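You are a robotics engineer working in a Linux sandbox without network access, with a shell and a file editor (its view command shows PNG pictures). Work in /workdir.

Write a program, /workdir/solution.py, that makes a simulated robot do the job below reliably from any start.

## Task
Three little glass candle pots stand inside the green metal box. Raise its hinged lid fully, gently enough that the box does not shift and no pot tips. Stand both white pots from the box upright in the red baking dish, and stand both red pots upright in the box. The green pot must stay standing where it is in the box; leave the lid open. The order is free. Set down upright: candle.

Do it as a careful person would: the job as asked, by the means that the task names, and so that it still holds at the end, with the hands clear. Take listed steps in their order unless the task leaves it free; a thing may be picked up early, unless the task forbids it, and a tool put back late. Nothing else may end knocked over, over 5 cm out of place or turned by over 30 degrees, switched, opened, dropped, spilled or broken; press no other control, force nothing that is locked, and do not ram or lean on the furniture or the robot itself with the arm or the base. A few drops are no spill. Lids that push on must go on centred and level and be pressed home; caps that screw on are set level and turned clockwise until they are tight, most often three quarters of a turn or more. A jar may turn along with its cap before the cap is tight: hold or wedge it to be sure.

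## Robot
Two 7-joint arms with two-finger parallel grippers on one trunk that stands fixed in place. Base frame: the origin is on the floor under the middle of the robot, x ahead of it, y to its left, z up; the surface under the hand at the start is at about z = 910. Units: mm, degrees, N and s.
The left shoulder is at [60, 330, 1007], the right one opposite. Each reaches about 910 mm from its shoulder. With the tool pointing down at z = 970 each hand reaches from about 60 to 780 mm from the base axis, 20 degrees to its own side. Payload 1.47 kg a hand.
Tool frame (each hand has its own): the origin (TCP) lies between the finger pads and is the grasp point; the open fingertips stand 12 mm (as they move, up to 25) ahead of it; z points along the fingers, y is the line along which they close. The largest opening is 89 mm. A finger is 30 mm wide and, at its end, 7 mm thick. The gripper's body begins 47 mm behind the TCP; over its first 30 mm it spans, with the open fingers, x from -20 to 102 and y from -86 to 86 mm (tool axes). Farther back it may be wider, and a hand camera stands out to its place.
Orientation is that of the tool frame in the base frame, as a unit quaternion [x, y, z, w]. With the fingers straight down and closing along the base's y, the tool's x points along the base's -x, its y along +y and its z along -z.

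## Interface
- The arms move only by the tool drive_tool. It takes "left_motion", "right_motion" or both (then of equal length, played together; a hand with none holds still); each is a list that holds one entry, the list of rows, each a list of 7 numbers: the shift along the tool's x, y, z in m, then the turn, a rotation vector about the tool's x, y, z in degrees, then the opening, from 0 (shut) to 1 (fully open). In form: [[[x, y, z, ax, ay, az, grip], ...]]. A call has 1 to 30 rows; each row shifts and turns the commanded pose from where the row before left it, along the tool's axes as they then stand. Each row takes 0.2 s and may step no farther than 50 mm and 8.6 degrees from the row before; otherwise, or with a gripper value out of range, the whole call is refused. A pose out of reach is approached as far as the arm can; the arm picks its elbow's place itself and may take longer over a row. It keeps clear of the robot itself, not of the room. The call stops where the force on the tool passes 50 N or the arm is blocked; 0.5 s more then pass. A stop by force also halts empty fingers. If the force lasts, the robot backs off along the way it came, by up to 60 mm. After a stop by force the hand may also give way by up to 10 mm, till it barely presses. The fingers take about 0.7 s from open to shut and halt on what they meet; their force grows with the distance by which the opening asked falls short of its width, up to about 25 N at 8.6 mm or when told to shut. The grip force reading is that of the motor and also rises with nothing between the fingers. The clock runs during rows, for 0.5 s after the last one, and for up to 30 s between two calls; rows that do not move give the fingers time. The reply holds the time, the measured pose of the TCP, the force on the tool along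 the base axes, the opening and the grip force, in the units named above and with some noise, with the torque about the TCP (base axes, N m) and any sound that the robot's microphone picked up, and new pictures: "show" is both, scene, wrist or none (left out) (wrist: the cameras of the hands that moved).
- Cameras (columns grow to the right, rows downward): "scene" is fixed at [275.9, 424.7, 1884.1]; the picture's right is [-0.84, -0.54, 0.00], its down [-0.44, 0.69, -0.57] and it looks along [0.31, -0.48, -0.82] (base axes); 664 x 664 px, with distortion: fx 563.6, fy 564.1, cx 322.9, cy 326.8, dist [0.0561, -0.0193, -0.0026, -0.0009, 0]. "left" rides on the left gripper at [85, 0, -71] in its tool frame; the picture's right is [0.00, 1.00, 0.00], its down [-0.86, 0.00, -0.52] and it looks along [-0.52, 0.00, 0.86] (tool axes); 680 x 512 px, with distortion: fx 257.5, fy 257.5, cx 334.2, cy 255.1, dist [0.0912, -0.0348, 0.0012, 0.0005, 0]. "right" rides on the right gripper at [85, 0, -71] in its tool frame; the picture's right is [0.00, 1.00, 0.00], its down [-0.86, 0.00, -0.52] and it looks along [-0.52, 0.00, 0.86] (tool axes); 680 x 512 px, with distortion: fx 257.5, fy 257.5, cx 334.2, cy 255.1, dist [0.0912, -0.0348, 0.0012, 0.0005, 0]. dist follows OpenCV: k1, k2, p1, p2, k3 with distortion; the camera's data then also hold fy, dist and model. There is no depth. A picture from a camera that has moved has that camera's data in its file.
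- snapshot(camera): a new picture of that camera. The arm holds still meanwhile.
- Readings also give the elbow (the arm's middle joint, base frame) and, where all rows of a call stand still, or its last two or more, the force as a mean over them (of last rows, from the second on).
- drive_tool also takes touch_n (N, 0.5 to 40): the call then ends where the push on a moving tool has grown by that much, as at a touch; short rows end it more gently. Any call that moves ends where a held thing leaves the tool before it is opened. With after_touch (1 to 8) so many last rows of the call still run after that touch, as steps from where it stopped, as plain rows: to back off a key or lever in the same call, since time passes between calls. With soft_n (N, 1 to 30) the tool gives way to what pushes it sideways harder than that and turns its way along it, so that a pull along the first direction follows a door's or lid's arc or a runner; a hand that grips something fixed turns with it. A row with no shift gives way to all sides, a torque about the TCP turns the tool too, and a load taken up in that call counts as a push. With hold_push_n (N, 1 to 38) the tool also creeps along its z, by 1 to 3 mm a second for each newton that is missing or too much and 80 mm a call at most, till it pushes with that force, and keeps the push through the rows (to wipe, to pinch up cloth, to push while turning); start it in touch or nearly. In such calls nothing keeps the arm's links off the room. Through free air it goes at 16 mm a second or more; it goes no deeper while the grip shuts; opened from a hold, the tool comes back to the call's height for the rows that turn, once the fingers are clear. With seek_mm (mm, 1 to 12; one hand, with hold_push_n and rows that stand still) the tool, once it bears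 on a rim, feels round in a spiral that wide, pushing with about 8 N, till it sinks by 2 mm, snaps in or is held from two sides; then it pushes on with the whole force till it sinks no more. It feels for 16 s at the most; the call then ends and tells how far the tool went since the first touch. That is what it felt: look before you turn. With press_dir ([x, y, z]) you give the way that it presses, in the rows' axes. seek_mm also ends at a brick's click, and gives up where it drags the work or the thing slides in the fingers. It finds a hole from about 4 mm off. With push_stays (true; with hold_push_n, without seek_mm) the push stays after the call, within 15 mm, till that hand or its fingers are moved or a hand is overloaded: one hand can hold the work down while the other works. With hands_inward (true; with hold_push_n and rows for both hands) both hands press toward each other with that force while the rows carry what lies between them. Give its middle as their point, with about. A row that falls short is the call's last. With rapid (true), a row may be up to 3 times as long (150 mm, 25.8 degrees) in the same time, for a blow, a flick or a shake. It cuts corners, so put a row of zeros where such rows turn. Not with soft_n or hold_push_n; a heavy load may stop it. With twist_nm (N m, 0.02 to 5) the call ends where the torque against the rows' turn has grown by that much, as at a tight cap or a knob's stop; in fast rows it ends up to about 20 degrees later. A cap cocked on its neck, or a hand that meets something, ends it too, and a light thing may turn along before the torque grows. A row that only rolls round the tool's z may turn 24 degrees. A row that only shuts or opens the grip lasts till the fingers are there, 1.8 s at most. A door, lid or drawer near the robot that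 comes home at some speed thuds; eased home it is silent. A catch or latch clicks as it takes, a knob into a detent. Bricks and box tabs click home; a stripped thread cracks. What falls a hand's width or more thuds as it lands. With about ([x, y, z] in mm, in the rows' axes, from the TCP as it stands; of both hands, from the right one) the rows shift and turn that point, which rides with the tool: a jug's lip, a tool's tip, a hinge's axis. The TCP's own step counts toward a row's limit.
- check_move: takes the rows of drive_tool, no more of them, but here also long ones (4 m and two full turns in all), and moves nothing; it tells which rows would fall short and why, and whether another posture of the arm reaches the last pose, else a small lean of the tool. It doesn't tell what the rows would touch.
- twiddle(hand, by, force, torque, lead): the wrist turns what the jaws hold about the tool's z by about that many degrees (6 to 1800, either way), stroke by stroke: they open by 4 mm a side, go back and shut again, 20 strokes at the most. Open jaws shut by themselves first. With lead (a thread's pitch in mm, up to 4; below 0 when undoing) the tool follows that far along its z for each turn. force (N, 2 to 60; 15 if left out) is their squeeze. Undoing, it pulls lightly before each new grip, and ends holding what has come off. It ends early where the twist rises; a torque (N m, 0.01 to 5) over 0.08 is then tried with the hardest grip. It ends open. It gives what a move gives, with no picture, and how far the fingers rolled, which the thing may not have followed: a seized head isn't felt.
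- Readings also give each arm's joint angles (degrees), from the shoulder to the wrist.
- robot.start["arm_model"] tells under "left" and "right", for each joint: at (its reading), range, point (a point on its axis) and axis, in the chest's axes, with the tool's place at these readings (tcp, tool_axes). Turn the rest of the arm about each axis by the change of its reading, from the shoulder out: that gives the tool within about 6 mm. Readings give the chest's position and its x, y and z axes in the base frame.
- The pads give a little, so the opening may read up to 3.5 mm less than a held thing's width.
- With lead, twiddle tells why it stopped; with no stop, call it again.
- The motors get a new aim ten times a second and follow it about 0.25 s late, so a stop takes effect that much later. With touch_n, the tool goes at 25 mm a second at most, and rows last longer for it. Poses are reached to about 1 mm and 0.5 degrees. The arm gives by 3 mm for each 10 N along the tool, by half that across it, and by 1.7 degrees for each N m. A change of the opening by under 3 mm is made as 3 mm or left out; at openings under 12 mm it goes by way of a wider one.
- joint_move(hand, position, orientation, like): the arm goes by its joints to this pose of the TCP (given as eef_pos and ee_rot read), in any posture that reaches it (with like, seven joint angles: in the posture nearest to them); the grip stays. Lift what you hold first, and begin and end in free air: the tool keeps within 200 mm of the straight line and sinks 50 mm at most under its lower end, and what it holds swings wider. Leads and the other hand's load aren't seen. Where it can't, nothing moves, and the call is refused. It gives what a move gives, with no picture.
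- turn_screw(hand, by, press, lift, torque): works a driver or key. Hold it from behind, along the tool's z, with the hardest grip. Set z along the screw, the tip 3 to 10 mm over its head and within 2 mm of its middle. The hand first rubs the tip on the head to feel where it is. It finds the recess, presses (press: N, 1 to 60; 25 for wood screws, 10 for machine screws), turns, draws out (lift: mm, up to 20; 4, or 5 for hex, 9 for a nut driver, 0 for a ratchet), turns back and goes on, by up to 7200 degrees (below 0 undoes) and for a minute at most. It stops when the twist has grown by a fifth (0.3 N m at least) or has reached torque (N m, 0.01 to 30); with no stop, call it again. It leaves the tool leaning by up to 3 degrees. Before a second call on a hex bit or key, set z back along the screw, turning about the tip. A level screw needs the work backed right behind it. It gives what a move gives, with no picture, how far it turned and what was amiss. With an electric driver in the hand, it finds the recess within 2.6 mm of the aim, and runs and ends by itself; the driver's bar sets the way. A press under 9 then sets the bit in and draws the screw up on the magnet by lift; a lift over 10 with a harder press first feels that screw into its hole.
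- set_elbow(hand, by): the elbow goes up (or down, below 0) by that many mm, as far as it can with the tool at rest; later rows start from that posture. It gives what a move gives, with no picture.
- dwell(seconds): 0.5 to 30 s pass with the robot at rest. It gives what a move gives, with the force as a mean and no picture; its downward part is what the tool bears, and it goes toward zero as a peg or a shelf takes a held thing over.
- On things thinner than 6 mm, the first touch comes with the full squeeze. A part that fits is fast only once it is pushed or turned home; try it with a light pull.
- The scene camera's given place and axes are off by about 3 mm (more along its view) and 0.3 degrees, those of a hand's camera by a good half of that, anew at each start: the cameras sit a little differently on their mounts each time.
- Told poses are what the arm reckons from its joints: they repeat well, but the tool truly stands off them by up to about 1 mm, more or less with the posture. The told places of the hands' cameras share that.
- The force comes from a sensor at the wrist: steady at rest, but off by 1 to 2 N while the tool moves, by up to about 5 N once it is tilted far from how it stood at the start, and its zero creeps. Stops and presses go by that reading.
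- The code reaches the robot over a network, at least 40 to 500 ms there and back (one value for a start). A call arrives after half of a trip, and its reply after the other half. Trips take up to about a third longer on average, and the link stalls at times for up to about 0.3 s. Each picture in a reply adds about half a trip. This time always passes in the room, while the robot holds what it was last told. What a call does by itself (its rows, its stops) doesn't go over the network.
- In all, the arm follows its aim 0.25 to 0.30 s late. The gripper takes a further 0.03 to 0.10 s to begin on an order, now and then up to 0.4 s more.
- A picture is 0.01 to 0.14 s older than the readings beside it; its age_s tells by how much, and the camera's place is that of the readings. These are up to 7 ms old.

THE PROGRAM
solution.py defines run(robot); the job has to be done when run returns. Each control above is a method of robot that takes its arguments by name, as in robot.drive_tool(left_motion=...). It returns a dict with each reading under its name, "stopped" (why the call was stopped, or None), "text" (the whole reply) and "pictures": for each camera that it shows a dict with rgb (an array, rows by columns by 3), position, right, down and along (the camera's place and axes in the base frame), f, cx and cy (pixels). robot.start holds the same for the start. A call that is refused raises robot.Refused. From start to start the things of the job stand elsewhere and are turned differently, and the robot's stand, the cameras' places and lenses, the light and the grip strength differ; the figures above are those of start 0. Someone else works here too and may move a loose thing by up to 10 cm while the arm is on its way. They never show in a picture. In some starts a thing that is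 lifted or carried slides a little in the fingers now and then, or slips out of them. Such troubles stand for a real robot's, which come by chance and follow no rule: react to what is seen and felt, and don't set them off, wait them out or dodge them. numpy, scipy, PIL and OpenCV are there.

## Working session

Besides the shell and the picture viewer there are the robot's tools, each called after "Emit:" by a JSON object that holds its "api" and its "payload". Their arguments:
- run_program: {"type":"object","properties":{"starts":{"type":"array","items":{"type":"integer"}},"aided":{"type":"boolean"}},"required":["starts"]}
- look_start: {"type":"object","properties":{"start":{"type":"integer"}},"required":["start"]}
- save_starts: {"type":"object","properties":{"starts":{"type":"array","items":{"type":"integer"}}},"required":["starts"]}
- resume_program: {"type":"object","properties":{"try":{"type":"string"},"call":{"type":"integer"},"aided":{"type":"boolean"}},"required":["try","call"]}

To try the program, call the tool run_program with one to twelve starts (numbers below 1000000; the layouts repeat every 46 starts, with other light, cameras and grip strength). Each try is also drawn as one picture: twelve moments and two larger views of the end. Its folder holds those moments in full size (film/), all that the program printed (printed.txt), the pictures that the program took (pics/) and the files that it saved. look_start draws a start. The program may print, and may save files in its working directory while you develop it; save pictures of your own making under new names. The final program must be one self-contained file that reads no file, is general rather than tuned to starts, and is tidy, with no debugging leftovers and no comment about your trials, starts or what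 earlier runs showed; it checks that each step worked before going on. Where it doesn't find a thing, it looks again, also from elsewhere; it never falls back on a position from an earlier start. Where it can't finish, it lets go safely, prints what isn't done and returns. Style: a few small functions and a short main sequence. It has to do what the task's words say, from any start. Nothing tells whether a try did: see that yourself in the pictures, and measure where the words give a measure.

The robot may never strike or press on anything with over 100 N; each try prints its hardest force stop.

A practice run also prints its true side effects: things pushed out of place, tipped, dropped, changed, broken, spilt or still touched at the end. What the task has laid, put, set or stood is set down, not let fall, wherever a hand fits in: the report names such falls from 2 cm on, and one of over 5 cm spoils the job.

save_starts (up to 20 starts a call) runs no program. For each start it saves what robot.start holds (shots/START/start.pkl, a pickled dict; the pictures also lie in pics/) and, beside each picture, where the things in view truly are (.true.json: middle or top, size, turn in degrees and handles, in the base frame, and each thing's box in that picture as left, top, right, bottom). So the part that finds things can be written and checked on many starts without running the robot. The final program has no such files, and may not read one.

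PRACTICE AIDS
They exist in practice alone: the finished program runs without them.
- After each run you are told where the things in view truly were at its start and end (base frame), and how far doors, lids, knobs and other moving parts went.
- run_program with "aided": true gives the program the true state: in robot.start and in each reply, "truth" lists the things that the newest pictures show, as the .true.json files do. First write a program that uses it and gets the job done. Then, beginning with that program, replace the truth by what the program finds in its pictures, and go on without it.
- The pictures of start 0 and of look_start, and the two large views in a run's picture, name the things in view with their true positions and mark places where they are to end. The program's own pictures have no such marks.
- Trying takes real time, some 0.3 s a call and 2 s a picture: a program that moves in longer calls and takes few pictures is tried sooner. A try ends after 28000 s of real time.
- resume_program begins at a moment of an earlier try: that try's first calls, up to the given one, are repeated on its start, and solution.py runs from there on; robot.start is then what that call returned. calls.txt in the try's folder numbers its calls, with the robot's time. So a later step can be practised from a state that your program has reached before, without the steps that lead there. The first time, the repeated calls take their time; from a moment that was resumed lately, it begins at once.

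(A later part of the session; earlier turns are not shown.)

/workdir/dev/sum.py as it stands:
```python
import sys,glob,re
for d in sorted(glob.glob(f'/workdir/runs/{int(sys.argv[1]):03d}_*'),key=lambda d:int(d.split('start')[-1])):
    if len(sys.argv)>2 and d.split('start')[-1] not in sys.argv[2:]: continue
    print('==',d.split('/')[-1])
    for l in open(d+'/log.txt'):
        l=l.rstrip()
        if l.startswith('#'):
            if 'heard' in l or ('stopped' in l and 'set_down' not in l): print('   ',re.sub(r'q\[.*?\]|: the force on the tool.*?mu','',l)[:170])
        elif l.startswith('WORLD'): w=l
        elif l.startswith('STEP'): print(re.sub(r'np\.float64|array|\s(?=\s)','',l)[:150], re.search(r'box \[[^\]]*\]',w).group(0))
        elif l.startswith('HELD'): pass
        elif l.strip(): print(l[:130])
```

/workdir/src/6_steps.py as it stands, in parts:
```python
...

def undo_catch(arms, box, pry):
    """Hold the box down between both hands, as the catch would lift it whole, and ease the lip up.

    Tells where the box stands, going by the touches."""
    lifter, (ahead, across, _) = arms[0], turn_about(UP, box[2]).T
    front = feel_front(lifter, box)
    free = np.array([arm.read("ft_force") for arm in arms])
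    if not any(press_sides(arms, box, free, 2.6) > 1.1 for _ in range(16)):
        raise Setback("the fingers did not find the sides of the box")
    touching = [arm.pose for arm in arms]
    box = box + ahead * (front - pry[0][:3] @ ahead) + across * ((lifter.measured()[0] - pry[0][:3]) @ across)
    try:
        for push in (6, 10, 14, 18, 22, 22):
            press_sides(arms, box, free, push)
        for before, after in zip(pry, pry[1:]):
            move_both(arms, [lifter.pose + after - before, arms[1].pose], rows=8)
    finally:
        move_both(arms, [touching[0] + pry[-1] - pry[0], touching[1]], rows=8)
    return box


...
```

```bash
cd /workdir && python dev/sum.py 25 | cut -c1-200
```

```text
== 025_start5
STEP shove_dish right [[([ 507.2, -398. , 1063. , -14.7, 22. , 0. , 0. ]), ([ 507.2, -398. , 968. , -14.7, 22. , 0. , 0. ]), ([ 509.2, -453.9, 968. ,  box [ 550. -133.   -0.]
STEP raise_lid left [(33, 46, 0, 100), (-58, -55, 58)] 9.7s box [ 550. -133.   -0.]
STEP raise_lid right [(33, 52, 0, 100), (-58, -15, 52)] 8.2s box [ 600.9 -141.5  -19.3]
the lid did not come up with the finger
STEP raise_lid right [(33, 52, 0, 100), (-58, -15, 52)] 6.8s box [ 601.1 -140.7  -19.9]
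the lid did not come up with the finger
STEP raise_lid right [(33, 52, 0, 100), (-58, -15, 52)] 7.3s box [ 601.4 -140.   -20.4]
the lid did not come up with the finger
STEP raise_lid right [(33, 52, 0, 100), (-58, -15, 52)] 7.9s box [ 601.4 -140.   -20.4]
the lid did not come up with the finger
STEP raise_lid right [(33, 52, 0, 100), (-58, -15, 52)] 7.7s box [ 601.8 -140.   -21.2]
the lid did not come up with the finger
STEP raise_lid right [(33, 52, 0, 100), (-58, -15, 52)] 7.7s box [ 602.1 -139.2  -21.7]
the lid did not come up with the finger
STEP raise_lid right [(33, 52, 0, 100), (-58, -15, 52)] 7.4s box [ 601.4 -138.5  -22.2]
the lid did not come up with the finger
STEP raise_lid right [(33, 52, 0, 100), (-58, -15, 52)] 7.5s box [ 601.5 -138.2  -22.4]
the lid did not come up with the finger
STEP raise_lid right [(33, 52, 0, 100), (-58, -15, 52)] 6.8s box [ 601.8 -137.4  -23. ]
the lid did not come up with the finger
STEP raise_lid right [(33, 52, 0, 100), (-58, -15, 52)] 7.3s box [ 602.1 -136.7  -23.5]
the lid did not come up with the finger
END
== 025_start14
STEP carry left [('red', ([602., 125., 910.])), ([602. , 125. , 945. , -20.7, 14. , 0. , 64. ]), 'counter'] 11.0s box [748.  50.  -0.]
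STEP raise_lid left [(33, 34, 0, 100), (-58, -35, 52)] 9.6s box [748.  50.  -0.]
STEP carry left [('red', ([809., 392., 910.])), ([809. , 392. , 945. , 4.7, 22. , 0. , 64. ]), 'counter'] 3.2s box [750.   49.1   0.6]
    #91 220s carry/take_up l [ 792.1  391.5 1010. ] F[0.4, -0.5, 0.2] g36.5/0  stopped in row 8 (left hand): the held thing left the tool; the comman
the left hand's move ended early: stopped in row 8 (left hand): the held thing left the tool; the commanded pose is now the measur
STEP carry left [('red', ([807., 375., 910.])), ([807. , 375. , 945. , 3.4, 22. , 0. , 64. ]), 'counter'] 3.3s box [750.   49.1   0.6]
STEP carry left [('red', ([778., 344., 910.])), ([778. , 344. , 945. , 1.1, 22. , 0. , 64. ]), 'counter'] 3.0s box [750.   49.1   0.6]
STEP carry left [('red', ([779., 345., 910.])), ([779. , 345. , 945. , 1.2, 22. , 0. , 64. ]), 'counter'] 2.9s box [750.   49.1   0.6]
STEP carry left [('red', ([778., 345., 910.])), ([778. , 345. , 945. , 1.2, 22. , 0. , 64. ]), 'counter'] 3.0s box [750.   49.1   0.6]
STEP carry left [('red', ([779., 344., 910.])), ([779. , 344. , 945. , 1.1, 22. , 0. , 64. ]), 'counter'] 3.1s box [750.   49.1   0.6]
    #204 432s carry/take_up l [ 779.1  344.8 1041.1] F[0.4, -0.8, 0.8] g38.0/0  stopped in row 11 (left hand): the held thing left the tool; the comma
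the left hand's move ended early: stopped in row 11 (left hand): the held thing left the tool; the commanded pose is now the measu
TILTED {'name': 'votive candle', 'centre': [772.0, 396.0, 932.0], 'size': [50.0, 50.0, 55.0], 'yaw': -169.0, 'tilt': 84, 'foot_top
END
== 025_start18
STEP raise_lid right [(33, 40, 0, 100), (-58, -55, 52)] 10.2s box [550. 178.  -0.]
    #46 115s raise_lid r [ 487.1  139.2 1061. ] F[0.4, 0.3, 0.1] g88.8/0   {'heard': 'click'} [(-0.0, [641.0, 186.0])]
STEP raise_lid right [(33, 34, 0, 100), (-58, -55, 52)] 10.1s box [555.4 194.6  -5.8]
STEP carry left [('white', ([569., 276., 914.])), ([569. , 276. , 949. , -86.1, 14. , 0. , 64. ]), 'dish'] 1.5s box [558.8 202.   -8. ]
STEP carry right [('white', ([548., 127., 914.])), ([548. , 127. , 949. , 73.1, 14. , 0. , 64. ]), 'dish'] 0.8s box [558.8 202.   -8. ]
STEP carry left [('red', ([777., 384., 910.])), ([777. , 384. , 945. , -35.7, 22. , 0. , 64. ]), 'box'] 2.3s box [558.8 202.   -8. ]
STEP carry left [('red', ([658., 414., 910.])), ([658., 414., 945., 8., 14., 0., 64.]), 'box'] 1.4s box [558.8 202.   -8. ]
END
== 025_start20
STEP raise_lid left [(48, 40, 0, 100), (-58, -35, 52)] 9.8s box [702.  50.  -0.]
    #46 120s raise_lid l [ 696.6   77.5 1124.9] F[0.2, 0.2, 0.2] g86.0/0   {'heard': 'click'} [(-0.0, [794.0, 42.0])]
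STEP shove_dish right [[([ 504.8, -160.8, 1063. , 15.1, 22. , 0. , 0. ]), ([ 504.8, -160.8, 968. , 15.1, 22. , 0. , 0. ]), ([ 500.9, -216.7, 968. , 15 box [708.4  33.4   5.7]
STEP raise_lid left [(48, 34, 0, 100), (-58, -55, 44)] 10.6s box [708.4  33.4   5.7]
    #101 279s raise_lid l [ 650.7   69.2 1056.5] F[0.2, 0.7, -0.6] g87.9/0   {'heard': 'click'} [(-0.0, [802.0, 35.0])]
STEP shove_dish right [[([ 503.8, -184.8, 1063. , 12.2, 22. , 0. , 0. ]), ([ 503.8, -184.8, 968. , 12.2, 22. , 0. , 0. ]), ([ 499.9, -240.7, 968. , 12 box [717.6  18.6  11. ]
STEP raise_lid left [(48, 34, 0, 100), (-58, -15, 52)] 9.3s box [717.6  18.6  11. ]
    #155 440s raise_lid l [ 656.6   47.9 1058. ] F[0.1, 0.6, -0.4] g87.6/0   {'heard': 'click'} [(-0.0, [811.0, 29.0])]
STEP raise_lid left [(48, 34, (-15.554744492163678), 100), (-58, -15, 52)] 10.8s box [728.4   4.9  16.3]
    #204 573s raise_lid l [ 664.9   28.  1056.8] F[0.1, 0.2, -0.2] g88.8/0   {'heard': 'click'} [(-0.0, [819.0, 22.0])]
STEP shove_dish right [[([ 501.8, -209.8, 1063. , 9.1, 22. , 0. , 0. ]), ([ 501.8, -209.8, 968. , 9.1, 22. , 0. , 0. ]), ([ 497.9, -265.7, 968. , 9.1, box [739.1  -9.8  21.7]
STEP shove_dish right [[([ 502.1, -234.9, 1063. , 5.9, 22. , 0. , 0. ]), ([ 502.1, -234.9, 968. , 5.9, 22. , 0. , 0. ]), ([ 499.1, -290.8, 968. , 5.9, box [739.1  -9.8  21.7]
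STEP raise_lid left [(48, 34, (-15.942895798238792), 100), (-58, -15, 52)] 11.5s box [739.1  -9.8  21.7]
    #267 780s raise_lid l [ 729.1   15.5 1126.2] F[0.3, 0.4, -0.2] g84.0/0   {'heard': 'click'} [(-0.0, [828.0, 17.0])]
STEP raise_lid right [(48, 34, 0, 90), (-58, -55, 52)] 13.4s box [751.3 -21.8  26.8]
    #315 915s raise_lid r [ 748.7  -54.6 1114.9] F[1.5, -0.3, -0.6] g88.8/0   {'heard': 'click'} [(-0.0, [831.0, 26.0])]
STEP raise_lid left [(48, 34, (-15.51836733658039), 95), (-58, -15, 52)] 11.6s box [750.8  -5.   21.2]
STEP carry left [('white', ([725., 66., 914.])), ([725. , 66. , 949. , -61.6, 22. , 0. , 64. ]), 'dish'] 2.5s box [751.8  -5.   21.2]
END
```

```bash
cd /workdir && sed -n 7,62p runs/025_start18/log.txt | sed 's/raise_lid//; s/undo_catch/uc/' | cut -c1-190 | awk 'NR<14 || NR>24'; grep -n "raise_lid" runs/025_start5/log.txt | sed -n 36,48p | cut -c1-170
```

```text
#7 24s /travel r [ 462.5  178.5 1090.3] F[0.4, 0.0, 0.1] g88.8/0 q[ 22  31  56  75 -55  80  79]   [(-0.0, [636.0, 178.0])] 
#8 25s /look_at_box r [ 462.3  178.6 1090.4] F[0.2, 0.1, 0.0] g88.8/0 q[ 22  31  56  75 -55  80  79]   [(-0.0, [636.0, 178.0])] 
#10 28s /travel r [ 430.8   89.8 1049.1] F[0.5, 0.3, 0.0] g88.8/0 q[ -1  -9  56 126 -67  34  98]   [(-0.0, [636.0, 178.0])] 
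#11 33s /travel l [ 519.5  315.7 1092. ] F[0.0, 0.2, -0.3] g88.8/0 q[  69  -49  -61  125  -17   55 -130]   [(-0.0, [636.0, 178.0])] 
#12 34s /home_in r [ 430.4   90.3 1049.4] F[0.3, 0.2, 0.2] g88.8/0 q[ -1  -9  56 126 -67  34  98]   [(-0.0, [636.0, 178.0])] 
#13 35s /home_in r [ 432.2   90.1 1049.2] F[0.4, 0.1, 0.2] g88.8/0 q[ -1  -9  56 126 -67  34  98]   [(-0.0, [636.0, 178.0])] 
#15 42s  r [453.   91.2 949.9] F[0.1, 0.0, 0.1] g88.8/0 q[ -1  13  60 126 -96  46 119]   [(-0.0, [636.0, 178.0])] 
#16 43s /home_in l [ 519.4  315.6 1092. ] F[-0.3, 0.1, -0.1] g88.8/0 q[  68  -49  -61  125  -17   55 -130]   [(-0.0, [636.0, 178.0])] 
#17 44s /home_in l [ 520.   316.2 1091.9] F[0.0, 0.1, -0.3] g88.8/0 q[  68  -49  -60  125  -18   55 -130]   [(-0.0, [636.0, 178.0])] 
#19 50s  l [520.1 289.9 994.6] F[0.0, 0.3, 0.1] g88.8/0 q[  71  -47  -70  138  -21   38 -132]   [(-0.0, [636.0, 178.0])] 
#20 52s /uc/feel_front r [454.6  91.2 950.2] F[0.4, 0.1, 0.2] g88.8/0 q[ -1  13  60 126 -96  46 119]   [(-0.0, [636.0, 178.0])] 
#21 53s /uc/feel_front r [454.6  91.2 950.2] F[0.4, 0.1, 0.1] g88.8/0 q[ -1  13  60 126 -96  46 119]   [(-0.0, [636.0, 178.0])] 
#22 54s /uc/feel_front r [456.   91.  950.2] F[0.3, 0.3, 0.3] g88.8/0 q[ -1  13  60 126 -96  46 118]   [(-0.0, [636.0, 178.0])] 
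#34 70s /uc/press_sides/move_both l [520.6 286.9 993.5] F[-1.2, 11.8, 0.5] g89.3/0 q[  71  -46  -70  138  -22   38 -131]   [(-0.0, [636.0, 178.0])] R[456.6, 95.9, 948.6] F[-2.6, -12.6, 2.9]
#35 72s /uc/press_sides/move_both l [520.6 286.8 993.4] F[-1.1, 15.0, 1.8] g89.3/0 q[  71  -46  -70  138  -22   38 -131]   [(-0.0, [636.0, 178.0])] R[456.6, 95.9, 948.6] F[-1.7, -15.0, 3.6]
#36 73s /uc/press_sides/move_both l [520.8 286.6 993.3] F[-1.6, 19.7, 1.5] g89.3/0 q[  71  -46  -70  138  -22   38 -131]   [(-0.0, [636.0, 178.0])] R[456.9, 96.2, 948.6] F[-2.7, -19.4, 4.8]
#37 74s /uc/press_sides/move_both l [521.1 286.6 993.3] F[-1.0, 20.7, 3.0] g89.3/0 q[  71  -46  -70  138  -22   38 -131]   [(-0.0, [636.0, 178.0])] R[456.9, 96.3, 948.6] F[-2.1, -19.6, 3.4]
#38 77s /uc/move_both l [521.6 286.5 993.4] F[0.2, 20.5, 2.7] g89.3/1 q[  71  -46  -70  138  -22   38 -131]   [(0.0, [637.0, 177.0])] R[455.6, 96.7, 952.2] F[-2.2, -18.0, -1.5]
#39 80s /uc/move_both l [521.8 286.5 993.4] F[1.1, 20.4, 2.6] g89.3/0 q[  71  -46  -70  138  -22   38 -131]   [(3.3, [637.0, 177.0])] R[456.8, 97.3, 956.6] F[-2.6, -17.7, -1.8]
#40 82s /uc/move_both l [520.4 287.2 993.5] F[1.1, 2.6, 0.8] g88.8/0 q[  71  -47  -70  138  -21   38 -132]   [(3.9, [637.0, 177.0])] R[456.9, 96.3, 958.2] F[-0.7, -2.1, -4.9]
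#41 86s /back_out l [ 519.5  316.  1091.9] F[-0.2, 0.2, -0.3] g88.8/0 q[  68  -49  -60  125  -18   55 -131]   [(4.3, [637.0, 178.0])] 
#42 92s  r [448.2 100.8 963. ] F[0.8, -2.3, -2.0] g88.3/0 q[  4  16  60 122 -89  56 127]   [(4.1, [637.0, 178.0])] 
#43 97s  r [445.4 106.  974.6] F[0.0, -2.9, -2.0] g88.3/0 q[ 12  21  59 114 -84  70 120]   [(6.1, [637.0, 179.0])] 
#44 103s  r [446.9 112.  989.2] F[-0.8, -3.0, -1.9] g88.8/0 q[ 16  25  59 108 -82  80 108]   [(8.4, [637.0, 181.0])] 
#45 109s  r [ 464.9  121.9 1028.8] F[0.1, -1.3, -2.1] g88.8/0 q[ 18  26  58 101 -82  82  69]   [(12.5, [641.0, 186.0])] 
#46 115s  r [ 487.1  139.2 1061. ] F[0.4, 0.3, 0.1] g88.8/0 q[ 12  26  62  98 -82  75  30]  {'heard': 'click'} [(-0.0, [641.0, 186.0])] 
#47 122s  r [ 543.3  152.  1123.9] F[0.1, 0.4, 0.0] g86.1/0 q[ 12  32  64  80 -77  75  -8]   [(-0.0, [641.0, 186.0])] 
#48 128s  r [ 672.5  152.8 1136.6] F[0.2, 0.1, 0.1] g40.3/0 q[ 26  50  54  46 -83  73 -25]   [(-0.0, [641.0, 186.0])] 
#49 131s  r [ 672.3  152.9 1136.9] F[0.3, 0.1, 0.3] g69.6/0 q[ 26  50  54  46 -83  73 -25]   [(-0.0, [641.0, 186.0])] 
#50 133s  r [ 618.8  152.9 1181.8] F[0.5, 0.0, -0.2] g69.6/0 q[ 23  43  59  54 -82  79 -22]   [(-0.0, [641.0, 186.0])] 
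#51 138s go_home l [ 439.8  379.5 1220.1] F[0.0, 0.3, -0.3] g88.8/0 q[ 13 -49 -20 133   3  51 -25]    
#52 143s go_home r [ 443.7 -378.7 1223.1] F[0.4, 0.2, 0.3] g88.0/0 q[-109   77  146  127  -55   76   18]    
#53 148s go_home/take_post r [ 439.8 -379.9 1220.3] F[0.4, 0.2, 0.8] g88.0/0 q[ 14 -50 -21 133   2  51 -24]    
#54 149s go_home/take_post r [ 440.1 -380.2 1220.1] F[0.3, 0.2, 0.5] g88.0/0 q[ 14 -50 -21 133   2  51 -24]    
WORLD box [555.4 194.6  -5.8] lid 0.0 dish [ 544. -229.  -50.] wall 872.0 [('red', [777.0, 384.0, 910.0], ''), ('red', [658.0, 414.0, 910.0], '')]
STEP  right [(33, 34, 0, 100), (-58, -55, 52)] 10.1s
#57 164s /travel r [ 469.7  194.7 1090.1] F[0.2, 0.3, 0.4] g88.0/0 q[ 28  35  54  69 -58  82  78]   [(-0.0, [641.0, 186.0])] 
#58 166s /look_at_box r [ 469.7  194.6 1090.1] F[0.4, 0.0, 0.3] g88.0/0 q[ 27  35  54  69 -58  82  78]   [(-0.0, [641.0, 186.0])] 
#60 168s /travel r [ 429.4  118.6 1049.1] F[0.4, 0.4, 0.4] g88.0/0 q[ 11   4  54 117 -72  52 103]   [(-0.0, [641.0, 186.0])] 
#61 173s /travel l [ 538.5  335.  1092.4] F[0.4, 0.2, 0.6] g88.8/0 q[  78  -52  -67  117  -21   62 -135]   [(-0.0, [641.0, 186.0])] 
#62 175s /home_in r [ 429.1  119.2 1049.3] F[0.3, 0.5, 0.3] g88.0/0 q[ 11   4  54 117 -72  52 103]   [(-0.0, [641.0, 186.0])] 
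#63 176s /home_in r [ 429.8  118.5 1049.3] F[0.3, 0.1, 0.3] g88.0/0 q[ 11   4  54 117 -72  52 103]   [(-0.0, [641.0, 186.0])] 
#65 182s  r [450.5 118.  949.6] F[0.2, 0.2, 0.1] g88.0/0 q[ 16  18  49 119 -90  55 118]   [(-0.0, [641.0, 186.0])] 
#66 184s /home_in l [ 538.8  335.  1092.1] F[0.1, 0.1, -0.2] g88.8/0 q[  77  -52  -67  117  -21   61 -135]   [(-0.0, [641.0, 186.0])] 
#67 185s /home_in l [ 539.8  335.5 1092.2] F[0.3, 0.2, -0.1] g88.8/0 q[  77  -53  -67  117  -21   61 -136]   [(-0.0, [641.0, 186.0])] 
48:#51 136s raise_lid l [ 466.8  -75.7 1030.5] F[-0.6, 1.1, -0.9] g88.8/0 q[-55 -20 109 114 -49  48  57]   [(14.8, [639.0, -136.0])] 
49:#52 143s raise_lid l [ 488.9  -92.9 1062.4] F[-3.1, 1.3, -0.4] g88.8/0 q[-62 -15 113 111 -52  44  19]   [(20.2, [639.0, -136.0])] 
50:#53 149s raise_lid l [ 543.9 -106.1 1124.3] F[-3.5, 0.6, -0.6] g86.7/2 q[-81 -18 123  94 -27  44 -28]   [(46.6, [639.0, -136.0])] 
51:#54 155s raise_lid l [ 676.  -106.7 1137.9] F[-0.1, 0.0, 0.5] g40.8/0 q[-115  -41  137   57    1   53  -52]   [(76.6, [682.0, -170.0])] 
52:#55 158s raise_lid l [ 676.1 -106.6 1137.8] F[0.0, 0.0, 0.5] g69.7/0 q[-115  -41  137   57    1   53  -52]   [(76.6, [682.0, -170.0])] 
53:#56 160s raise_lid l [ 628.  -106.3 1188.4] F[0.0, 0.2, 0.8] g69.7/0 q[-108  -33  136   60   -5   58  -49]   [(76.6, [682.0, -170.0])] 
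59:STEP raise_lid right [(33, 52, 0, 100), (-58, -15, 52)] 8.2s
60:#63 187s raise_lid/travel r [ 515.1 -142.9 1088.9] F[0.5, -0.1, 0.4] g88.3/0 q[  0 -20  24 126  -6  44  28]   [(76.6, [682.0, -170.0])] 
61:#64 188s raise_lid/look_at_box r [ 514.9 -143.3 1089.1] F[0.3, 0.1, 0.6] g88.3/0 q[  0 -20  24 126  -6  44  28]   [(76.6, [682.0, -170.0])] 
62:#66 191s raise_lid/travel r [ 459.9 -186.9 1048. ] F[1.0, 0.0, 0.2] g88.3/0 q[-13 -47  38 160 -18  11  53]   [(76.6, [682.0, -170.0])] 
63:#67 195s raise_lid/travel l [ 626.5   16.8 1092.9] F[-0.1, -0.1, 0.6] g88.0/0 q[  50    8  -23  104   14   32 -105]   [(76.6, [682.0, -170.0])] 
64:#68 196s raise_lid/home_in r [ 459.8 -187.1 1048.2] F[1.1, -0.3, 0.1] g88.3/0 q[-13 -47  38 160 -18  11  53]   [(76.6, [682.0, -170.0])] 
65:#69 198s raise_lid/home_in r [ 460.7 -185.5 1049. ] F[1.0, -0.4, 0.2] g88.3/0 q[-14 -47  40 160 -18  11  54]   [(76.6, [682.0, -170.0])] 
```

View /workdir/runs/025_start18/film.png

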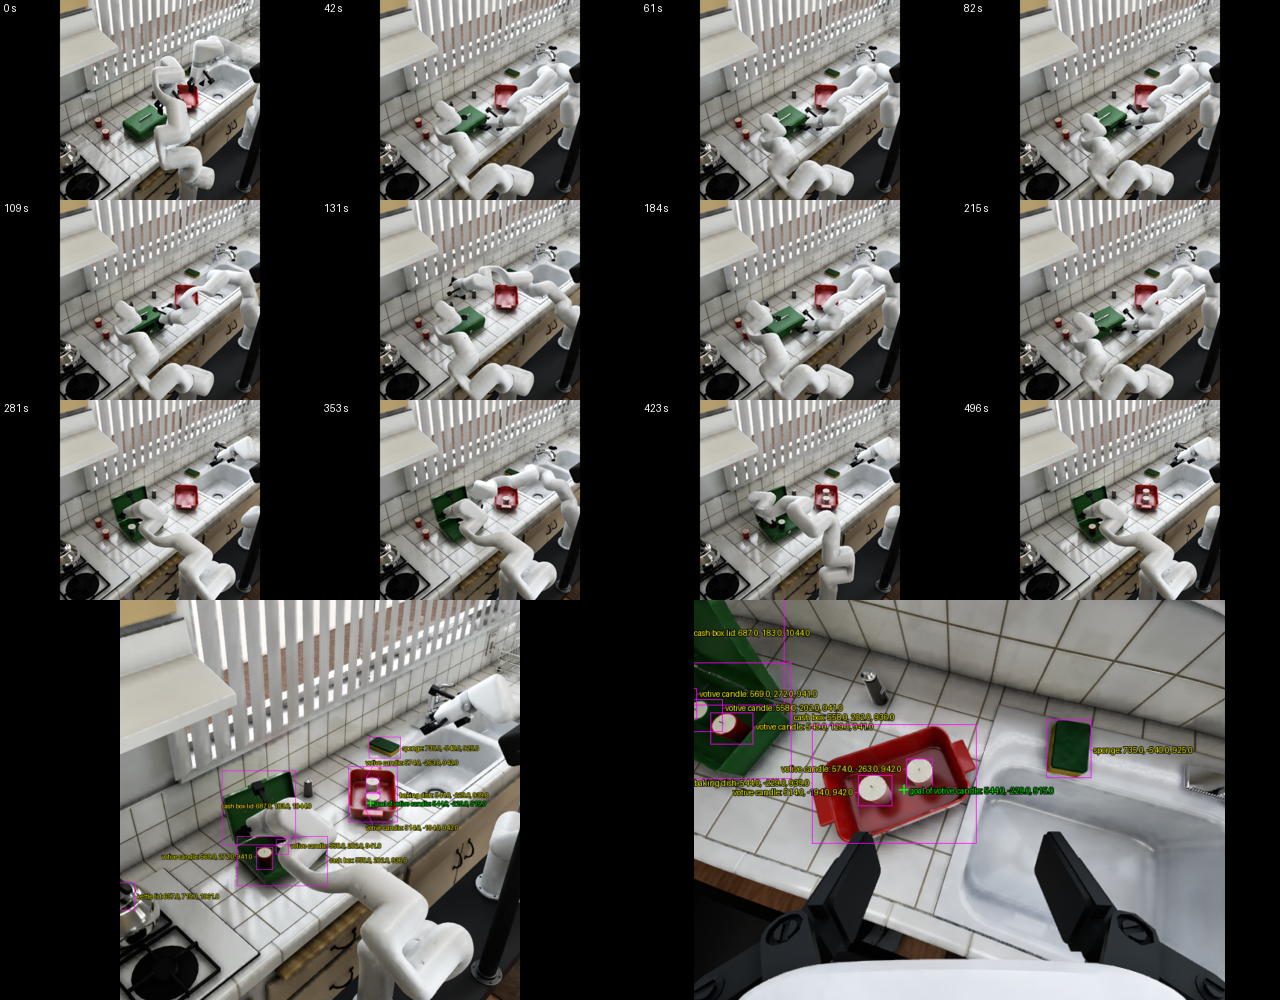

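```bash
cd /workdir && f(){ grep "raise_lid" $1 | sed 's/raise_lid//; s/undo_catch/uc/; s/q\[[^]]*\]//; s/press_sides/ps/; s/move_both/mb/' | cut -c1-150; }; f runs/024_start20/printed.txt | sed -n '8,48p' | awk '!/ps\/mb/ || NR%5==0'; echo; f runs/025_start20/log.txt | sed -n '8,46p' | awk '!/ps\/mb/ || NR%5==0'
```

```text
#15 32s /home_in l [ 583.3  138.5 1054.5] F[0.1, 0.1, 0.0] g88.8/0    [(-0.0, [788.0, 50.0])] 
#16 38s  l [603.3 137.  953.7] F[0.2, -0.3, 0.0] g88.8/0    [(-0.0, [788.0, 50.0])] 
#17 39s /home_in r [ 676.2 -100.1 1091.7] F[1.0, -0.7, -0.5] g88.8/0    [(-0.0, [788.0, 50.0])] 
#18 40s /home_in r [ 675.1  -98.9 1091.3] F[1.1, -0.7, -0.3] g88.8/0    [(-0.0, [788.0, 50.0])] 
#19 46s  r [674.4 -72.1 993.9] F[1.0, -0.6, -0.5] g88.8/0    [(-0.0, [788.0, 50.0])] 
#20 47s /uc/feel_front l [604.1 137.1 953.7] F[0.3, -0.2, 0.1] g88.8/0    [(-0.0, [788.0, 50.0])] 
#21 49s /uc/feel_front l [605.2 136.9 953.9] F[0.2, -0.2, 0.0] g88.8/0    [(-0.0, [788.0, 50.0])] 
#22 50s /uc/feel_front l [606.2 136.7 953.9] F[0.1, 0.1, 0.1] g88.8/0    [(-0.0, [788.0, 50.0])] 
#23 51s /uc/feel_front l [607.4 137.7 953.9] F[0.2, 0.2, 0.1] g88.8/0    [(-0.0, [788.0, 50.0])] 
#24 52s /uc/feel_front l [608.3 137.6 953.8] F[0.2, 0.1, 0.4] g88.8/0    [(-0.0, [788.0, 50.0])] 
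#25 54s /uc/feel_front l [608.6 137.5 953.6] F[-2.3, 0.9, 0.3] g88.8/0    [(-0.0, [788.0, 50.0])] 
#26 55s /uc/feel_front l [607.5 137.6 953.5] F[0.3, -0.2, 0.2] g88.8/0    [(-0.0, [788.0, 50.0])] 
#29 59s /uc/ps/mb l [607.4 134.6 952.8] F[0.1, 0.1, 0.1] g88.8/0    [(-0.0, [788.0, 50.0])] R[674.4, -70.6, 994.6] F[2.3, -3.0, -0.8]
#34 65s /uc/ps/mb l [607.9 133.6 952.2] F[-1.8, 6.0, 0.8] g88.8/0    [(-0.0, [788.0, 50.0])] R[674.6, -70.3, 994.1] F[0.7, -6.7, 1.2]
#39 73s /uc/mb l [606.5 132.4 954.5] F[-3.3, 17.4, -2.6] g89.3/0    [(0.1, [789.0, 50.0])] R[676.2, -69.9, 993.4] F[1.4, -17.9, 2.1]
#40 76s /uc/mb l [607.6 131.5 959.1] F[-4.4, 17.5, -1.3] g89.3/1    [(3.4, [789.0, 51.0])] R[676.8, -70.4, 993.5] F[3.0, -18.0, 1.5]
#41 78s /uc/mb l [607.7 133.5 962. ] F[-1.1, 1.9, -4.1] g88.8/0    [(4.5, [789.0, 51.0])] R[675.0, -70.4, 993.3] F[2.0, -3.5, -0.1]
#42 82s  r [ 673.8  -99.1 1091.6] F[1.4, -0.6, -1.1] g88.8/0    [(4.9, [789.0, 51.0])] 
#43 88s  l [599.8 130.2 966. ] F[-0.8, 2.2, -1.8] g88.5/0    [(4.3, [790.0, 50.0])] 
#44 95s  l [593.9 122.2 976.6] F[-2.3, 1.5, -2.0] g88.8/0    [(5.9, [790.0, 50.0])] 
#45 101s  l [597.6 116.7 992.9] F[-2.8, 1.6, -1.5] g88.8/0    [(8.7, [790.0, 50.0])] 
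#46 107s  l [ 621.3  108.2 1028. ] F[-1.6, 0.4, -1.5] g88.8/0    [(14.2, [790.0, 50.0])] 
#47 114s  l [ 647.5   90.5 1057.3] F[-0.6, 0.7, -1.3] g88.8/0    [(20.0, [790.0, 50.0])] 
#48 120s  l [ 696.7   78.1 1124.8] F[-0.8, 0.1, -0.4] g86.5/1    [(46.8, [790.0, 50.0])] 
#49 126s  l [ 826.3   77.5 1137.9] F[-0.1, 0.3, 0.2] g40.3/0    [(105.0, [790.0, 50.0])] 
#50 129s  l [ 826.2   77.4 1137.7] F[0.1, 0.3, 0.2] g70.3/0    [(105.0, [790.0, 50.0])] 
#51 131s  l [ 772.9   77.2 1182.9] F[0.3, 0.0, -0.1] g70.3/0    [(105.0, [790.0, 50.0])] 

#15 40s  l [604.7 137.8 953.8] F[0.4, 0.0, 0.2] g88.8/0    [(-0.0, [788.0, 50.0])] 
#16 41s /home_in r [ 674.2  -98.1 1092.8] F[1.3, -0.8, -0.3] g88.8/0    [(-0.0, [788.0, 50.0])] 
#17 42s /home_in r [ 674.9  -99.1 1092.8] F[1.2, -0.9, -0.5] g88.8/0    [(-0.0, [788.0, 50.0])] 
#19 48s  r [675.  -72.  993.9] F[1.3, -0.6, -0.6] g88.8/0    [(-0.0, [788.0, 50.0])] 
#20 49s /uc/feel_front l [605.5 137.5 953.9] F[0.2, -0.2, 0.3] g88.8/0    [(-0.0, [788.0, 50.0])] 
#21 50s /uc/feel_front l [606.5 137.4 954. ] F[0.2, -0.1, 0.1] g88.8/0    [(-0.0, [788.0, 50.0])] 
#22 52s /uc/feel_front l [607.4 137.3 954. ] F[0.2, 0.0, 0.1] g88.8/0    [(-0.0, [788.0, 50.0])] 
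#23 53s /uc/feel_front l [608.3 137.1 954.3] F[-0.1, -0.1, 0.3] g88.8/0    [(-0.0, [788.0, 50.0])] 
#24 54s /uc/feel_front l [608.6 137.1 954.2] F[-2.2, -0.9, 0.4] g88.8/0    [(-0.0, [788.0, 50.0])] 
#25 56s /uc/feel_front l [607.8 137.3 954.1] F[0.3, -0.1, 0.3] g88.8/0    [(-0.0, [788.0, 50.0])] 
#30 62s /uc/ps/mb l [607.6 133.9 953. ] F[0.4, 2.3, 0.0] g88.8/0    [(-0.0, [788.0, 50.0])] R[675.3, -70.2, 994.0] F[0.7, -3.3, -0.5]
#35 68s /uc/ps/mb l [608.4 133.  952.7] F[-1.4, 15.5, 3.0] g89.3/0    [(-0.0, [788.0, 50.0])] R[676.4, -69.8, 994.0] F[0.5, -15.2, 0.8]
#37 72s /uc/mb l [606.3 132.5 955.1] F[0.0, 14.6, -4.5] g88.8/0    [(0.2, [789.0, 51.0])] R[677.4, -69.8, 994.0] F[0.4, -17.4, 1.9]
#38 75s /uc/mb l [607.5 131.  959.3] F[-3.8, 17.6, -2.0] g89.3/0    [(3.2, [790.0, 51.0])] R[678.3, -70.4, 994.0] F[2.7, -17.7, 1.2]
#39 78s /uc/mb l [607.7 133.4 961.1] F[-1.9, 1.9, -3.9] g88.8/0    [(4.1, [789.0, 51.0])] R[675.9, -69.9, 993.6] F[2.4, -3.1, -1.0]
#40 81s /back_out r [ 675.2  -99.  1092.6] F[1.5, -0.7, -0.6] g88.8/0    [(4.3, [790.0, 51.0])] 
#41 88s  l [600.1 129.8 965.1] F[-1.9, 2.1, -2.0] g88.5/0    [(4.2, [790.0, 51.0])] 
#42 94s  l [596.3 125.  976. ] F[-0.8, 3.4, -1.9] g88.5/0    [(6.6, [790.0, 50.0])] 
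#43 101s  l [599.9 118.6 992.6] F[-1.2, 3.3, -2.0] g88.5/0    [(9.1, [791.0, 47.0])] 
#44 107s  l [ 622.8  109.8 1027.3] F[-1.0, 3.5, -1.7] g88.5/0    [(13.1, [794.0, 43.0])] 
#45 113s  l [ 648.    91.3 1056.9] F[-1.0, 3.0, -1.5] g88.8/0    [(16.7, [794.0, 42.0])] 
#46 120s  l [ 696.6   77.5 1124.9] F[0.2, 0.2, 0.2] g86.0/0   {'heard': 'click'} [(-0.0, [794.0, 42.0])] 
#47 126s  l [ 825.6   77.1 1138.9] F[0.2, 0.4, 0.1] g39.5/0    [(-0.0, [794.0, 42.0])] 
#48 129s  l [ 825.5   77.1 1138.9] F[0.3, 0.5, 0.2] g70.0/0    [(-0.0, [794.0, 42.0])] 
#49 131s  l [ 772.1   77.5 1183.6] F[-0.2, 0.1, 0.1] g70.0/0    [(-0.0, [794.0, 42.0])] 
STEP  left [(48, 34, 0, 100), (-58, -55, 44)] 10.6s
#63 189s /travel l [ 624.2   34.1 1089.6] F[0.1, 0.1, 0.5] g87.9/0    [(-0.0, [794.0, 42.0])] 
#64 190s /look_at_box l [ 624.1   34.6 1089.7] F[0.3, 0.2, 0.5] g87.9/0    [(-0.0, [794.0, 42.0])] 
#66 193s /travel l [ 581.7  110.8 1053.6] F[0.2, 0.1, 0.1] g87.9/0    [(-0.0, [794.0, 42.0])] 
#67 197s /travel r [ 690.1 -111.7 1097.4] F[0.9, -1.3, 0.0] g88.8/0    [(-0.0, [794.0, 42.0])] 
```

```bash
cd /workdir && grep -v "raise_lid" runs/025_start14/log.txt | sed 's/carry\///; s/q\[[^]]*\]//; s/array//g' | cut -c1-200 | sed -n '5,200p' | grep -v "take_post\|travel\|go_home" | awk 'NR<62 || NR>112' | cut -c1-175
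```

```text
WORLD box [748.  50.  -0.] lid 0.0 dish [ 696. -270. -157.] wall 968.0 [('red', [809.0, 392.0, 910.0], ''), ('red', [602.0, 125.0, 910.0], '')]
STEP carry left [('red', ([602., 125., 910.])), ([602. , 125. , 945. , -20.7,  14. ,   0. ,  64. ]), 'counter'] 11.0s
#8 25s take_up l [ 600.6  124.8 1039.9] F[0.2, -0.4, 0.2] g64.2/0     
#10 26s take_up l [ 601.5  124.5 1039.7] F[0.4, -0.2, 0.3] g64.2/0     
#11 29s take_up l [601.9 124.3 994.4] F[0.3, -0.1, 0.4] g64.2/0     
#13 30s take_up l [602.2 125.4 995.7] F[0.3, 0.0, 0.3] g64.2/0     
#14 33s take_up l [602.2 125.6 945.7] F[0.4, -0.3, 0.4] g64.2/0     
#16 35s take_up l [602.  124.6 944.6] F[0.4, -0.1, 0.3] g64.2/0     
#17 38s take_up l [602.1 124.8 944.3] F[0.3, 0.0, 0.5] g49.0/27     
#18 41s take_up l [ 602.3  124.8 1039.7] F[0.3, -0.3, -1.0] g49.0/26     
#20 45s set_down l [ 688.   274.9 1039.2] F[0.3, -0.3, -0.9] g49.0/26     
HELD [(([ 0. ,  0.1, -6.2]), 0)]
#22 48s set_down l [688.3 275.  993.6] F[0.5, -0.2, -1.0] g49.0/27     
HELD [(([-0.3,  0. , -6.6]), 0)]
#24 55s set_down l [687.2 274.6 943.7] F[-0.2, 0.0, 0.4] g49.0/26  stopped in row 28 (left hand): the force on the tool changed by as muc   
HELD [(([-0.2,  0.4, -5.7]), 0)]
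#26 57s set_down l [687.2 274.3 943.6] F[0.3, -0.2, 0.2] g64.2/0     
#27 60s set_down/back_out l [ 687.8  275.1 1040.1] F[0.0, -0.1, 0.0] g64.2/0     
WORLD box [748.  50.  -0.] lid 0.0 dish [ 696. -270. -157.] wall 966.0 [('red', [809.0, 392.0, 910.0], ''), ('red', [687.0, 274.0, 910.0], '')]
WORLD box [750.   49.1   0.6] lid 105.0 dish [ 696. -270. -157.] wall 968.0 [('white', [749.0, 124.0, 914.0], ''), ('red', [703.0, -1.0, 914.0], ''), ('red', [809.0, 392.0, 91
STEP carry left [('red', ([809., 392., 910.])), ([809. , 392. , 945. ,   4.7,  22. ,   0. ,  64. ]), 'counter'] 3.2s
#81 204s take_up l [ 763.8  393.3 1041. ] F[0.6, -0.3, 0.3] g63.1/0     
#83 205s take_up l [ 764.3  392.  1039.6] F[0.7, -0.4, 0.4] g63.1/0     
#84 209s take_up l [808.4 392.4 993.9] F[0.4, -0.3, 0.4] g63.1/0     
#86 210s take_up l [809.4 391.9 995.2] F[0.4, -0.2, 0.1] g63.1/0     
#87 213s take_up l [809.2 392.  945.3] F[0.6, -0.6, 0.5] g63.1/0     
#89 214s take_up l [809.2 392.1 945.4] F[0.5, -0.6, 0.4] g63.1/0     
#90 218s take_up l [808.8 391.9 944.1] F[0.5, -0.4, 0.5] g49.8/27     
#91 220s take_up l [ 792.1  391.5 1010. ] F[0.4, -0.5, 0.2] g36.5/0  stopped in row 8 (left hand): the held thing left the tool; the comman   
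the left hand's move ended early: stopped in row 8 (left hand): the held thing left the tool; the commanded pose is now the measured one
WORLD box [750.   49.1   0.6] lid 105.0 dish [ 696. -270. -157.] wall 968.0 [('white', [749.0, 124.0, 914.0], ''), ('red', [703.0, -1.0, 914.0], ''), ('red', [807.0, 375.0, 91
STEP carry left [('red', ([807., 375., 910.])), ([807. , 375. , 945. ,   3.4,  22. ,   0. ,  64. ]), 'counter'] 3.3s
#96 232s take_up l [ 806.8  374.8 1040.5] F[0.5, -0.7, 0.5] g63.8/0     
#98 234s take_up l [ 806.8  374.9 1040.4] F[0.5, -0.5, 0.3] g63.8/0     
#99 237s take_up l [806.4 375.3 995.3] F[0.4, -0.5, 0.2] g63.8/0     
#101 238s take_up l [807.5 374.8 995. ] F[0.5, -0.5, 0.4] g63.8/0     
#102 241s take_up l [807.3 374.8 944.1] F[0.5, -0.4, 0.4] g63.8/0     
#104 242s take_up l [807.3 374.9 945.4] F[0.5, -0.4, 0.2] g63.8/0     
#105 245s take_up l [807.3 374.8 944.7] F[0.6, -0.5, 0.5] g49.8/27     
#106 248s take_up l [ 807.4  374.7 1039.8] F[0.5, -0.5, -0.8] g49.8/26     
#108 251s set_down l [ 777.4  343.6 1039.9] F[0.3, -0.4, -0.8] g49.8/26     
HELD [(([-0.4,  0.4, -6.9]), 0)]
#110 254s set_down l [777.1 344.  994.6] F[0.3, -0.4, -0.9] g49.8/26     
HELD [(([-0.1,  0. , -6.6]), 0)]
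#112 261s set_down l [778.5 343.9 944.5] F[0.8, -0.5, 1.0] g49.8/26  stopped in row 28 (left hand): the force on the tool changed by as muc   
HELD [(([-0.5,  0.1, -6.5]), 0)]
#114 263s set_down l [778.4 344.1 944.5] F[0.5, -0.6, 0.3] g63.5/0     
#115 266s set_down/back_out l [ 776.4  344.8 1039.8] F[0.4, -0.7, 0.4] g63.5/0     
WORLD box [750.   49.1   0.6] lid 105.0 dish [ 696. -270. -157.] wall 966.0 [('white', [749.0, 124.0, 914.0], ''), ('red', [703.0, -1.0, 914.0], ''), ('red', [778.0, 344.0, 91
STEP carry left [('red', ([778., 344., 910.])), ([778. , 344. , 945. ,   1.1,  22. ,   0. ,  64. ]), 'counter'] 3.0s
#120 278s take_up l [ 777.7  344.4 1039.5] F[0.2, -0.5, 0.4] g63.5/0     
#122 279s take_up l [ 777.9  344.4 1040.5] F[0.5, -0.5, 0.5] g63.8/0     
#123 282s take_up l [778.5 343.6 995.4] F[0.4, -0.5, 0.5] g63.5/0     
#125 284s take_up l [777.3 344.1 994.6] F[0.5, -0.5, 0.5] g63.8/0     
#126 287s take_up l [777.6 344.2 944.3] F[0.4, -0.5, 0.7] g63.5/0     
#128 288s take_up l [777.6 344.5 945.6] F[0.5, -0.5, 0.5] g63.8/0     
#129 291s take_up l [777.6 344.4 944.8] F[0.3, -0.6, 0.5] g50.2/26     
#130 294s take_up l [ 777.4  344.7 1040. ] F[0.5, -0.7, -0.6] g50.2/27     
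#132 297s set_down l [ 777.4  344.7 1039.9] F[0.4, -0.7, -0.7] g50.2/26     
HELD [(([ 0.6,  0.3, -6.9]), 0)]
#134 300s set_down l [777.1 344.8 995.6] F[0.5, -0.5, -0.5] g50.2/26     
the left hand's move ended early: stopped in row 11 (left hand): the held thing left the tool; the commanded pose is now the measured one
TILTED {'name': 'votive candle', 'centre': [772.0, 396.0, 932.0], 'size': [50.0, 50.0, 55.0], 'yaw': -169.0, 'tilt': 84, 'foot_top_z': [894.0, 970.0]}
END
```

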